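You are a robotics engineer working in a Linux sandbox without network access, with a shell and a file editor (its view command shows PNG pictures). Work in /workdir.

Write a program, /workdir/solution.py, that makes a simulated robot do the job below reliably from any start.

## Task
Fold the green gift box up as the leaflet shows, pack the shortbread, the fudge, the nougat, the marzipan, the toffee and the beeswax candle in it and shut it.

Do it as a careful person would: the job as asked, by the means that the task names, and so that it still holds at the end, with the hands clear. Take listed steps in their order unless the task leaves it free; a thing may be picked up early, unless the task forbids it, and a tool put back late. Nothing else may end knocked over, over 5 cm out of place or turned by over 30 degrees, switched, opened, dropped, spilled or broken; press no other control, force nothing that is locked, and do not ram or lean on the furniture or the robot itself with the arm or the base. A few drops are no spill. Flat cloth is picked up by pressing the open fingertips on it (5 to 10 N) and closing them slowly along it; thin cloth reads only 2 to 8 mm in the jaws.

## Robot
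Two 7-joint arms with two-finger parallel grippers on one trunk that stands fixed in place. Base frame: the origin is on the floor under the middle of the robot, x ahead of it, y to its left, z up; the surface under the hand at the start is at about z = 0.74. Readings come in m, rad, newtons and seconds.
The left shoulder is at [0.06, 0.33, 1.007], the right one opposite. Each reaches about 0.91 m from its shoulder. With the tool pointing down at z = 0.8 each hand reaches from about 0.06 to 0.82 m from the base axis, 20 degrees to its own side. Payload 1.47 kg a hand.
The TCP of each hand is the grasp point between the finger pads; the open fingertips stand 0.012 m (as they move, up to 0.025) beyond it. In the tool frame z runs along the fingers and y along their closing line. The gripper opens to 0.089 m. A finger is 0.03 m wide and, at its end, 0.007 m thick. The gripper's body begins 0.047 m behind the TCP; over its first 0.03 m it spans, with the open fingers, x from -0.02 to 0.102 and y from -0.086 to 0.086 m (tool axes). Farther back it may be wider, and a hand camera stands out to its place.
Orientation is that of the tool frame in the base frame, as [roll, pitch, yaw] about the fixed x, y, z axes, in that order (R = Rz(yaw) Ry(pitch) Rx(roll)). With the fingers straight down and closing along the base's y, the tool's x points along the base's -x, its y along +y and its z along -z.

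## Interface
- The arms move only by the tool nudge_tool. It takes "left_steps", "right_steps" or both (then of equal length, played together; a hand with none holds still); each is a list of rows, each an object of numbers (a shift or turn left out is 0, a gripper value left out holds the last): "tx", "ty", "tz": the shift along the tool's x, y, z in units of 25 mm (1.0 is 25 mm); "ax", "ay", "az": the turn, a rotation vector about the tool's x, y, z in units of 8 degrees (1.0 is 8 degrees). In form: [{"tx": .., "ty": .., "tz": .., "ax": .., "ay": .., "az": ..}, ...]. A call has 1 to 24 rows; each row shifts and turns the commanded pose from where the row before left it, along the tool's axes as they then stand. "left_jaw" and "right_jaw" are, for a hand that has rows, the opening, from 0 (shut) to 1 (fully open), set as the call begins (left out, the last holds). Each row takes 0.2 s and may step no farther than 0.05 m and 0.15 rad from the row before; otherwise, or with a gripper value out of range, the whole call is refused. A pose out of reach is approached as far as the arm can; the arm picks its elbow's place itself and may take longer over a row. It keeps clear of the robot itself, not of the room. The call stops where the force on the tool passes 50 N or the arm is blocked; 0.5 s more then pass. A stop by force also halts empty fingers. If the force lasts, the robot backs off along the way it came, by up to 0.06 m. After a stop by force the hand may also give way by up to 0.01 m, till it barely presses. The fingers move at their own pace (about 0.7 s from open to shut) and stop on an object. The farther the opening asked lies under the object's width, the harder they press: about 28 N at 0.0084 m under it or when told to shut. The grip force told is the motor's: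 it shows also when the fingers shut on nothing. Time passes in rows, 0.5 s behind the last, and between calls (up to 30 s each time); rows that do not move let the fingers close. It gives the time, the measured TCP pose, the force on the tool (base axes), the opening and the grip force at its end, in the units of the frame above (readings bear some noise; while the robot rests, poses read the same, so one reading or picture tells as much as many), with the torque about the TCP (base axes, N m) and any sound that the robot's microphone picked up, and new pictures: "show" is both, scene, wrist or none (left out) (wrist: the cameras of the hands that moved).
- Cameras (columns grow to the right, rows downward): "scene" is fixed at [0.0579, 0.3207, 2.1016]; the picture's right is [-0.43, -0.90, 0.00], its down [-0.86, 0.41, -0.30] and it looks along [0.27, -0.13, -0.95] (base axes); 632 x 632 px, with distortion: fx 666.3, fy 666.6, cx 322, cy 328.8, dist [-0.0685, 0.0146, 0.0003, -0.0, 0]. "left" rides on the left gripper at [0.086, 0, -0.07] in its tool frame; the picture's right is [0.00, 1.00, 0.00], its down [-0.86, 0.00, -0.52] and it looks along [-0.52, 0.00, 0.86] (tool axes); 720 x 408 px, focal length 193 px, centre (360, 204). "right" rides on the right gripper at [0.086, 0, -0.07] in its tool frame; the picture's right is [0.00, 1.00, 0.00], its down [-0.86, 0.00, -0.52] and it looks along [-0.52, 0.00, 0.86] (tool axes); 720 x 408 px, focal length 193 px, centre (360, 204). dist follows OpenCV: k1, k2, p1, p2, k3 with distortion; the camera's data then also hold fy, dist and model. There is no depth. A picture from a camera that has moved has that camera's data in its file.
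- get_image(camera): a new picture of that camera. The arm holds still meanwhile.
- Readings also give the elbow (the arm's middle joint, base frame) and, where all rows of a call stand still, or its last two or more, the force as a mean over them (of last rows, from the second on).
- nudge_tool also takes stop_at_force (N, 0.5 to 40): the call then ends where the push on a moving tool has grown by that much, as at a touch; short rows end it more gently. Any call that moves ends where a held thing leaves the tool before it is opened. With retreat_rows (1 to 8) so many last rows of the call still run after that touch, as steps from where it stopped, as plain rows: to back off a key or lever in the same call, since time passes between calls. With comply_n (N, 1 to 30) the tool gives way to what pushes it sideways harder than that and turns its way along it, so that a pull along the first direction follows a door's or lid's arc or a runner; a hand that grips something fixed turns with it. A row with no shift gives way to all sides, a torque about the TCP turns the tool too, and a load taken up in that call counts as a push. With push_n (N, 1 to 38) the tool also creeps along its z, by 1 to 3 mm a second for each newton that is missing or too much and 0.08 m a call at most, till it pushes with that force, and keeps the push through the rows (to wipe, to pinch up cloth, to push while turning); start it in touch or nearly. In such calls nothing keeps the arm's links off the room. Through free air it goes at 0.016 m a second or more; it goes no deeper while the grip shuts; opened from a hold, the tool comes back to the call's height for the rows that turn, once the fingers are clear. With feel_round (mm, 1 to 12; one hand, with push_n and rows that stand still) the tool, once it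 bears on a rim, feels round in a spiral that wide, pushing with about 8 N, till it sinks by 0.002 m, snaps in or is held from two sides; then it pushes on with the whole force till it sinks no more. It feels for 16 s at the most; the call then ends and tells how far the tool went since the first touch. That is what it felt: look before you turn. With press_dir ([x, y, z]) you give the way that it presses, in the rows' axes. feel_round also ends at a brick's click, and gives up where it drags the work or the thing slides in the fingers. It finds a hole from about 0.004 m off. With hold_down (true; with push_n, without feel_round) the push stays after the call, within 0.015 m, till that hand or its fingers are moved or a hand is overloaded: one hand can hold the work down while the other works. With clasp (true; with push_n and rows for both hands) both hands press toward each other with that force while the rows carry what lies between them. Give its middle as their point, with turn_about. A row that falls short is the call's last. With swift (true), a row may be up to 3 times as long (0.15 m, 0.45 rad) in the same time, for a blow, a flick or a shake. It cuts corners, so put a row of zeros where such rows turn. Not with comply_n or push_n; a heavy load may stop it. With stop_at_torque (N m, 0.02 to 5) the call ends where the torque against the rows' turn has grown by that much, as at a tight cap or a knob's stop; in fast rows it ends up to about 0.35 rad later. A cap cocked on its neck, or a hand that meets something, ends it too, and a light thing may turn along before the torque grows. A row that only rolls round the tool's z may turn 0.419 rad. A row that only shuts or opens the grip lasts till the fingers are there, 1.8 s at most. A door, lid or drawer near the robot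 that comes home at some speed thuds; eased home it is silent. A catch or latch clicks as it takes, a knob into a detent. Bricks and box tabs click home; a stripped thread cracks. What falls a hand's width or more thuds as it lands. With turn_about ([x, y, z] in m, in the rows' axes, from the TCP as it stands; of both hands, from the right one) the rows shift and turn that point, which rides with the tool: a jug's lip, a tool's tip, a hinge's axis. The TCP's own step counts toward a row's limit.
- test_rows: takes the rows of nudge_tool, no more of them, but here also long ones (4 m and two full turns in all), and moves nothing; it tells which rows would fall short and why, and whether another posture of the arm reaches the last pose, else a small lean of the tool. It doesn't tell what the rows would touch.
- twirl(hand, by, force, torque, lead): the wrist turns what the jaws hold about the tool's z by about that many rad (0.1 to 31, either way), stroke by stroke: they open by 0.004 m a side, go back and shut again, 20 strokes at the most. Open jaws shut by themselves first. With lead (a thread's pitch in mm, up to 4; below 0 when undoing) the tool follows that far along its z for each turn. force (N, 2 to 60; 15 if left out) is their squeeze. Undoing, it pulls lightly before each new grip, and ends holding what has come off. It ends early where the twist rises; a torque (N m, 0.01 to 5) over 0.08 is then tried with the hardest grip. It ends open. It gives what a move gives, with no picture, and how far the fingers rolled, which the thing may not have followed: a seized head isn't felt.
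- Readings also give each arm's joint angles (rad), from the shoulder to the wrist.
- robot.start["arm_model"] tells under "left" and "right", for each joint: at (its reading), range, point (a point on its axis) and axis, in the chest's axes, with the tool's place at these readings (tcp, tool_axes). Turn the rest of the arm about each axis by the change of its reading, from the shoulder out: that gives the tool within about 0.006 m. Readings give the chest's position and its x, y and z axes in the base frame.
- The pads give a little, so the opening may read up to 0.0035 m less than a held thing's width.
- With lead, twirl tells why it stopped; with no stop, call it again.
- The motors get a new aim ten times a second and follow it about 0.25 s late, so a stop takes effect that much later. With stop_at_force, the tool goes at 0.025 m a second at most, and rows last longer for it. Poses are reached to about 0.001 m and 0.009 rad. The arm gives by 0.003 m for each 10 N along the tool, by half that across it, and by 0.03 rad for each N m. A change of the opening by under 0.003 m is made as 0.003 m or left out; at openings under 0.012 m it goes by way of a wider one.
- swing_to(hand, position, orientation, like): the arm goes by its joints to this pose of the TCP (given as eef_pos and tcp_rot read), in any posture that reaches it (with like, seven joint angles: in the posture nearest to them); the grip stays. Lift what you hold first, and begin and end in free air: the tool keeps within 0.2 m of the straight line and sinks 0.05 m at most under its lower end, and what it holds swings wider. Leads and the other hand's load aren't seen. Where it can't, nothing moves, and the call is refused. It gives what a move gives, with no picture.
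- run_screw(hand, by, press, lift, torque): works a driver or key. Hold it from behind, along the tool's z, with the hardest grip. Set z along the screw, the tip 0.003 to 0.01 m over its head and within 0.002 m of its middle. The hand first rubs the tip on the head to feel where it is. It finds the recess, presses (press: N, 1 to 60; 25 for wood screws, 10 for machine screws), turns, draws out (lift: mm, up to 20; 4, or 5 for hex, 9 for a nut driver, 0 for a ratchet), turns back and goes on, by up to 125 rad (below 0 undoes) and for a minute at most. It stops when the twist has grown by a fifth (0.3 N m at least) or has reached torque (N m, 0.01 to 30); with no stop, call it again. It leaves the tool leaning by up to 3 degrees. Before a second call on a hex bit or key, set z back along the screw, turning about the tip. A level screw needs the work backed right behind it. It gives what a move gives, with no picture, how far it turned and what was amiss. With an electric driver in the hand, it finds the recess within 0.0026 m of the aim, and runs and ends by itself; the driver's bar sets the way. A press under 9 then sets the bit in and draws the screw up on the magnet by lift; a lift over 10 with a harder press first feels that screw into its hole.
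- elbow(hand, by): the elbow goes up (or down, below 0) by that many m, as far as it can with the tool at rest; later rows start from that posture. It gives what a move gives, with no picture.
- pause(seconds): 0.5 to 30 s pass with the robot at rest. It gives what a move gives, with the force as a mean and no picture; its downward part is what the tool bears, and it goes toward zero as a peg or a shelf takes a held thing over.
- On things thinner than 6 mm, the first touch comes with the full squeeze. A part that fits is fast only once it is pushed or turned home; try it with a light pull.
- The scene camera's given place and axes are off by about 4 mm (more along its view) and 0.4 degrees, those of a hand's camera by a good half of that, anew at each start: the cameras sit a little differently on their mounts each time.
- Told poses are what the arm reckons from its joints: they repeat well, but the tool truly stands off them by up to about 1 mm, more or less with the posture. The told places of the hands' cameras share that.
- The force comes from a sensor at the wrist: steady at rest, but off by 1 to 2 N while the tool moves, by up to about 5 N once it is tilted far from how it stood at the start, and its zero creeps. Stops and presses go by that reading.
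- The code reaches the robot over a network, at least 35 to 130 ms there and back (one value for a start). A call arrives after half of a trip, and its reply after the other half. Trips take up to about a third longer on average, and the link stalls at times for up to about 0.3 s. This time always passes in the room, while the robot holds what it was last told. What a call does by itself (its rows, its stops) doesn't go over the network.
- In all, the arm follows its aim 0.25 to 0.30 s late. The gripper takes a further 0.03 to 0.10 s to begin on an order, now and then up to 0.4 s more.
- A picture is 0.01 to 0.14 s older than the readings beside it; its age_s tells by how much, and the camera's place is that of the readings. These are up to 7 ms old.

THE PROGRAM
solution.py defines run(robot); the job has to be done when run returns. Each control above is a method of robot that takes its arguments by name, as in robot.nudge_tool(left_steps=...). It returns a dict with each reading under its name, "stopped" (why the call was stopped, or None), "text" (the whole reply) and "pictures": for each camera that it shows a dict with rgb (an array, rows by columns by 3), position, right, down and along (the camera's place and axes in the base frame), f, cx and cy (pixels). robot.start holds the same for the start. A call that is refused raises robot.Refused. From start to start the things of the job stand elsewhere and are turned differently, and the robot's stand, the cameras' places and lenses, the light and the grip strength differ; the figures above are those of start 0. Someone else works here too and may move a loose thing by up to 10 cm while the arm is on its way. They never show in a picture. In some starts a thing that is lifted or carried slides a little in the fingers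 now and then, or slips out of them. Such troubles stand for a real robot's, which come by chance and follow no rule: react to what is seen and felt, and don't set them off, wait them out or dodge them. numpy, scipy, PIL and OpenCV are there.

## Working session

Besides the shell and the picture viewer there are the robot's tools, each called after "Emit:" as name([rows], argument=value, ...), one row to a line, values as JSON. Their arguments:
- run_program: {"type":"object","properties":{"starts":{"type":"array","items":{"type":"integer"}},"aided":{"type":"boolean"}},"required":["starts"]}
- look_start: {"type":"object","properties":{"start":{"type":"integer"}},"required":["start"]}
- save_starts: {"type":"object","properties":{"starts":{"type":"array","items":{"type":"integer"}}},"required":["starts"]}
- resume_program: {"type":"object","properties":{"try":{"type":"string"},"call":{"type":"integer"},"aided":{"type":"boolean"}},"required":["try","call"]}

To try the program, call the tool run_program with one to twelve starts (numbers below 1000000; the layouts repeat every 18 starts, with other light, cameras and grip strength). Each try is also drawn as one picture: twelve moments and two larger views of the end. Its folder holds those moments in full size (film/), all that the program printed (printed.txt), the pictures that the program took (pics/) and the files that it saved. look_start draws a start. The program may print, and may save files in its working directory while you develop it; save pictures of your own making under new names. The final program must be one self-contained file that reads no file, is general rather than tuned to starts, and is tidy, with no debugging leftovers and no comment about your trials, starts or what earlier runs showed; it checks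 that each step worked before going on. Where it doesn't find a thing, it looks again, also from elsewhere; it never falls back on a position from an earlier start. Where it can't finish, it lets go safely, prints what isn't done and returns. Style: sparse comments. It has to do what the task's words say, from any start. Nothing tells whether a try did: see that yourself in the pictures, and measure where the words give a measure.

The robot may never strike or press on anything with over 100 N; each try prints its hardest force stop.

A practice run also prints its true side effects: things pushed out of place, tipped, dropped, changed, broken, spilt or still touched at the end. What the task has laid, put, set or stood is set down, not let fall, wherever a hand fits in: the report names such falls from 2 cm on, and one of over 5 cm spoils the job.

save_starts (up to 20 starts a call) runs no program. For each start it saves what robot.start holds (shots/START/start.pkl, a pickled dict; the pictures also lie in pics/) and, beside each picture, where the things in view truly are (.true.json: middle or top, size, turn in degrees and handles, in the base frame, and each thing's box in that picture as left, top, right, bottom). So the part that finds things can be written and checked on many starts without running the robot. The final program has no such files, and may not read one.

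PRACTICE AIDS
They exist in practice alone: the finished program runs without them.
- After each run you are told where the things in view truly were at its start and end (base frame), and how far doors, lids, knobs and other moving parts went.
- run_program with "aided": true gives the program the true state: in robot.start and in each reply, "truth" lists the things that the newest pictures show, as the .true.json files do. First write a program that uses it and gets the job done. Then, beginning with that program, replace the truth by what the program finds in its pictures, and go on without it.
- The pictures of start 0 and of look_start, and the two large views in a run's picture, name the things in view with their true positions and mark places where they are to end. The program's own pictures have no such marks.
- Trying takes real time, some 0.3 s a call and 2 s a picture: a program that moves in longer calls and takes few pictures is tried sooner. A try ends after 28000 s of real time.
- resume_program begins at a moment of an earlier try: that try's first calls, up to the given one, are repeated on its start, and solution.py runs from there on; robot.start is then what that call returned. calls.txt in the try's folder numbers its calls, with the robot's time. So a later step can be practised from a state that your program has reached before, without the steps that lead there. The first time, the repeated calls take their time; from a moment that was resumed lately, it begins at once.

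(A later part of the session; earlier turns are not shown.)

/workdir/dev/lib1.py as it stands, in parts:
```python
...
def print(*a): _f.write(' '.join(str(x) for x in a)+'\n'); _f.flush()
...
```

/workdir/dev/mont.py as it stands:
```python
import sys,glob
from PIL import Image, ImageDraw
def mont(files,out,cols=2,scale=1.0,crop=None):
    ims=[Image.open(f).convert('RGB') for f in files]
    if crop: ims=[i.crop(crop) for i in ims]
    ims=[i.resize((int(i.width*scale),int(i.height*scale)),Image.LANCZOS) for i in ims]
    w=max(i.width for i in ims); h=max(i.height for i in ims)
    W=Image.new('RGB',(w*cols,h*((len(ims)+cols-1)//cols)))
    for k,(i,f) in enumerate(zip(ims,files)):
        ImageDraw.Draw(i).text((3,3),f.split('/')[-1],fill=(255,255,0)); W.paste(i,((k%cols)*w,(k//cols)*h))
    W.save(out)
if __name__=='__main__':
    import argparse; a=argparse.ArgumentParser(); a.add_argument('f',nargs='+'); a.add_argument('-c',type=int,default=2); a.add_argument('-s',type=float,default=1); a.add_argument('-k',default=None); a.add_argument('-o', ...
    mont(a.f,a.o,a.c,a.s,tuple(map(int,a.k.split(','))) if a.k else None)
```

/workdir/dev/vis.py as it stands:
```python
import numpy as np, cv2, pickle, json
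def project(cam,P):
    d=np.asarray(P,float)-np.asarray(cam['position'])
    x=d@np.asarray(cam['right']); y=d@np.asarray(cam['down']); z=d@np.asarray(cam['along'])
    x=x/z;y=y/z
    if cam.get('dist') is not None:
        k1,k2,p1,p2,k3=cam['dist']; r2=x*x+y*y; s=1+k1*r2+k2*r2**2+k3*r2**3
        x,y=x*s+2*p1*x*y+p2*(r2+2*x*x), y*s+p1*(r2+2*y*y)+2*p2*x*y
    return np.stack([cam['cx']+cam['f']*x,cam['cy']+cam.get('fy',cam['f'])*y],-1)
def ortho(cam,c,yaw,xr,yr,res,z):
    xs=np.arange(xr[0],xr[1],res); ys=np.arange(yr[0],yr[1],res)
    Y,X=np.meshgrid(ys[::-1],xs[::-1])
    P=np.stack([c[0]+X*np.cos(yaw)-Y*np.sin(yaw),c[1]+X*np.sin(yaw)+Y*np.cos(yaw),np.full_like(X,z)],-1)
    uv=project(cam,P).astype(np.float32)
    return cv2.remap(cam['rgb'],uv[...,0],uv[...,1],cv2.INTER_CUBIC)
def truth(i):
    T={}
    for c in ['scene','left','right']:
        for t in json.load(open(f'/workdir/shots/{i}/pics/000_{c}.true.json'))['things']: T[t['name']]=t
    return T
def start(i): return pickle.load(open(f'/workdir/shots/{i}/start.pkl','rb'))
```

```bash
cd /workdir; cat runs/037_start3/log.txt | cut -c1-170; cat runs/037_start3/printed.txt | tail -3
```

```text
arrange left score 0.84 cost 0.00 0.23 moves 2 hold (0.0, 0.15) -150.0 [27. 19. -0.]
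#5 hold t=342.7 r p=[ -0.7 149.1  -0.7] F=[ 0.2  2.4 25.6]  bw=38 lbe=84 rbe=85 llw=95 rlw=94 ls=89 rs=89 wt=78
#6 hold t=343.7 r p=[ -0.7 149.1  -0.7] F=[ 1.5  3.8 31.4]  bw=38 lbe=84 rbe=85 llw=95 rlw=94 ls=89 rs=89 wt=78
#8 in t=346.4 l p=[ -0.5 306.8   0.5] F=[0.2 1.8 2.3]  bw=38 lbe=84 rbe=85 llw=95 rlw=94 ls=89 rs=89 wt=78
#9 in t=347.6 l p=[ -0.3 304.7   0.6] F=[ 0.9 13.8 -0.3]  lf=1 bw=38 lbe=84 rbe=85 llw=95 rlw=94 ls=89 rs=89 wt=78
#10 a42 t=349.4 l p=[ -0.5 293.5  26.5] F=[ 1.6 11.4  4.4]  lf=42 bw=38 lbe=84 rbe=85 llw=95 rlw=94 ls=89 rs=89 wt=78
#11 a72 t=350.6 l p=[ -0.2 278.2  37.3] F=[ 0.1  9.5 13.3]  bw=38 lf=69 lbe=84 rbe=85 llw=95 rlw=94 ls=89 rs=89 wt=78
#12 off t=352.2 l p=[  0.1 310.3  54.7] F=[-0.1 -0.2  0. ]  bw=38 lf=32 lbe=84 rbe=85 llw=95 rlw=94 ls=89 rs=89 wt=78
#14 over t=356.3 l p=[  1.6 270.1  30.8] F=[-2.2  3.2  6.7]  lf=94 bw=38 lbe=84 rbe=85 llw=95 rlw=94 ls=89 rs=89 wt=78
#16 rel t=360.4 l p=[  0.7 285.8  70.1] F=[-0.1  0.   0.1]  bw=38 lbe=84 lf=48 rbe=85 llw=95 rlw=94 ls=89 rs=89 iw=101
box moved [-0.1 -1.   0. ] 7.0 38 [0.387, 0.131, 0.789]
resync [0.  1.  1.9] [-0.    -0.002 -0.002]
#23 down t=379.0 r p=[  0.1 -63.1  75.5] F=[-0.  -0.1  0.4]  wt=78 iw=101 fw=90 ls=89 rs=89 lbe=84 rbe=85 bw=39 lf=48
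#24 up t=381.5 r p=[ -0.  -74.1  71.1] F=[0.2 0.1 0.2]  wt=78 iw=101 fw=90 ls=89 rs=89 lbe=84 rbe=85 bw=39
box moved [0.8 1.1 0. ] 7.0 0 [0.389, 0.116, 0.742]
#26 hold t=384.3 r p=[ -0.4 -80.1  48.7] F=[ 0.6 -0.8  8.4]  wt=78 fw=90 iw=101 rs=89 ls=89 rbe=85 lbe=84 lf=48
box moved [0. 0. 0.] 7.0 0 [0.389, 0.116, 0.741]
#28 behind t=389.6 l p=[  0.9 235.6  86.4] F=[-0.1  0.1 -0.2]  wt=78 fw=90 iw=101 lf=48 rs=89 ls=89 rlw=94
#29 push (75, 8, 0.12) t=393.2 l p=[  0.5 104.8 166.9] F=[ 0.5  0.3 -0.3]  wt=78 fw=90 iw=101 lid=5 lf=48 rlw=94 llw=95 rs=89
#29  t=393.2 r p=[ -0.5 -88.   44.1] F=[ 0.8 -1.7  8. ]  wt=78 fw=90 iw=101 lid=5 lf=48 rlw=94 llw=95 rs=89
#30 push (90, 55, 0.085) t=396.5 l p=[  1.4   7.5 100.6] F=[0.8 0.2 1.7]  wt=78 lid=53 fw=90 iw=101 bw=90 lf=48 rbe=90 lbe=90
#30  t=396.5 r p=[ -0.5 -88.   44.1] F=[ 0.7 -1.6  8.1]  wt=78 lid=53 fw=90 iw=101 bw=90 lf=48 rbe=90 lbe=90
#31 cradle t=397.9 l p=[ 1.4 78.6 42.3] F=[ 0.4 -0.   2. ]  wt=78 lid=64 fw=90 iw=101 lf=48 bw=90 rbe=90 lbe=90
box moved [0. 0. 0.] 7.0 0 [0.389, 0.116, 0.741]
#32 outside t=401.4 r p=[  -0.7 -105.2   83.3] F=[ 0.2 -0.7  0.2]  lid=64 lf=48 bw=90 wt=78 rbe=90 lbe=90 fw=90 iw=101
box moved [-0.1 -1.   0. ] 7.0 0 [0.389, 0.115, 0.741]
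#33 fold t=402.6 r p=[ -0.4 -92.   82. ] F=[ 0.2 -0.9  0.1]  lid=64 lf=48 bw=90 wt=78 fw=90 rbe=90 iw=101 lbe=90
box moved [0. 0. 0.] 7.0 0 [0.389, 0.115, 0.741]
#34 fold t=404.1 r p=[  0.1 -83.4  66.7] F=[-0.  -2.5  0.3]  lf=55 lid=64 wt=78 bw=90 fw=90 iw=101 rbe=90 lbe=90
box moved [0. 0. 0.] 7.0 0 [0.389, 0.115, 0.741]
#35 fold t=405.4 r p=[ -0.1 -75.7  59. ] F=[ 1.  -3.3  0.3]  lf=68 lid=66 wt=78 bw=88 fw=90 iw=101 rbe=89 lbe=89
box moved [0.1 1.  0. ] 7.0 0 [0.389, 0.116, 0.741]
#36 fold t=406.6 r p=[ -0.2 -66.8  54. ] F=[ 0.4 -4.4  0.1]  wt=78 lf=84 lid=67 fw=90 iw=101 bw=87 rbe=89 lbe=89
box moved [0. 0. 0.] 7.0 0 [0.389, 0.116, 0.741]
#37 down t=407.9 l p=[ 2.  79.6 37.3] F=[-2.7  5.  10.9]  wt=78 lf=84 lid=72 fw=90 iw=101 bw=85 rbe=89 lbe=89
box moved [0. 0. 0.] 7.0 0 [0.389, 0.116, 0.741]
#38 down t=409.0 l p=[ 2.2 79.4 25.8] F=[0.6 3.4 3.9]  lf=92 wt=78 lid=80 bw=86 iw=101 fw=90 rbe=89 lbe=89
box moved [0.1 1.  0. ] 7.0 0 [0.389, 0.117, 0.741]
   stopped: stopped in row 3 (left hand): the held thing left the tool; the commanded pose is now the measured one
#39 away t=410.5 r p=[ -0.7 -82.4  55.4] F=[ 0.1 -0.5 -0.1]  wt=78 lf=92 lid=80 bw=86 fw=90 iw=101 rbe=89 lbe=89
box moved [-0.5 -4.   0. ] 7.0 0 [0.389, 0.113, 0.741]
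#40 home t=414.0 r p=[  0.4 -45.   54.6] F=[-2.7 -2.7 10. ]  wt=79 lid=92 bw=87 lf=86 iw=101 fw=90 rbe=89 lbe=90
box moved [0.4 3.  0. ] 7.0 0 [0.389, 0.116, 0.741]
#41 home t=414.9 r p=[  0.8 -46.8  54.6] F=[-4.1 -6.4 15.1]  wt=80 lid=92 bw=87 lf=86 iw=101 fw=90 rbe=89 lbe=90
box moved [0.1 1.  0. ] 7.0 0 [0.389, 0.117, 0.741]
#42 off t=417.1 l p=[ 0.8 97.1 95.2] F=[ 0.2 -0.2 -0.2]  wt=80 lf=86 iw=100 fw=90 lid=92 rfe=90 bw=87 rlw=93
#43 off t=419.5 r p=[ -0.2 -67.  117.4] F=[ 0.1 -0.8  0.3]  wt=80 lid=92 bw=87 lf=86 iw=100 fw=90 rbe=89 lbe=90
#45  t=426.0 l p=[ -8.1  55.  107. ] F=[ 0.2 -0.1 -0.2]  wt=80 lid=92 bw=87 lf=86 iw=100 fw=90 rbe=89 rfe=90
```

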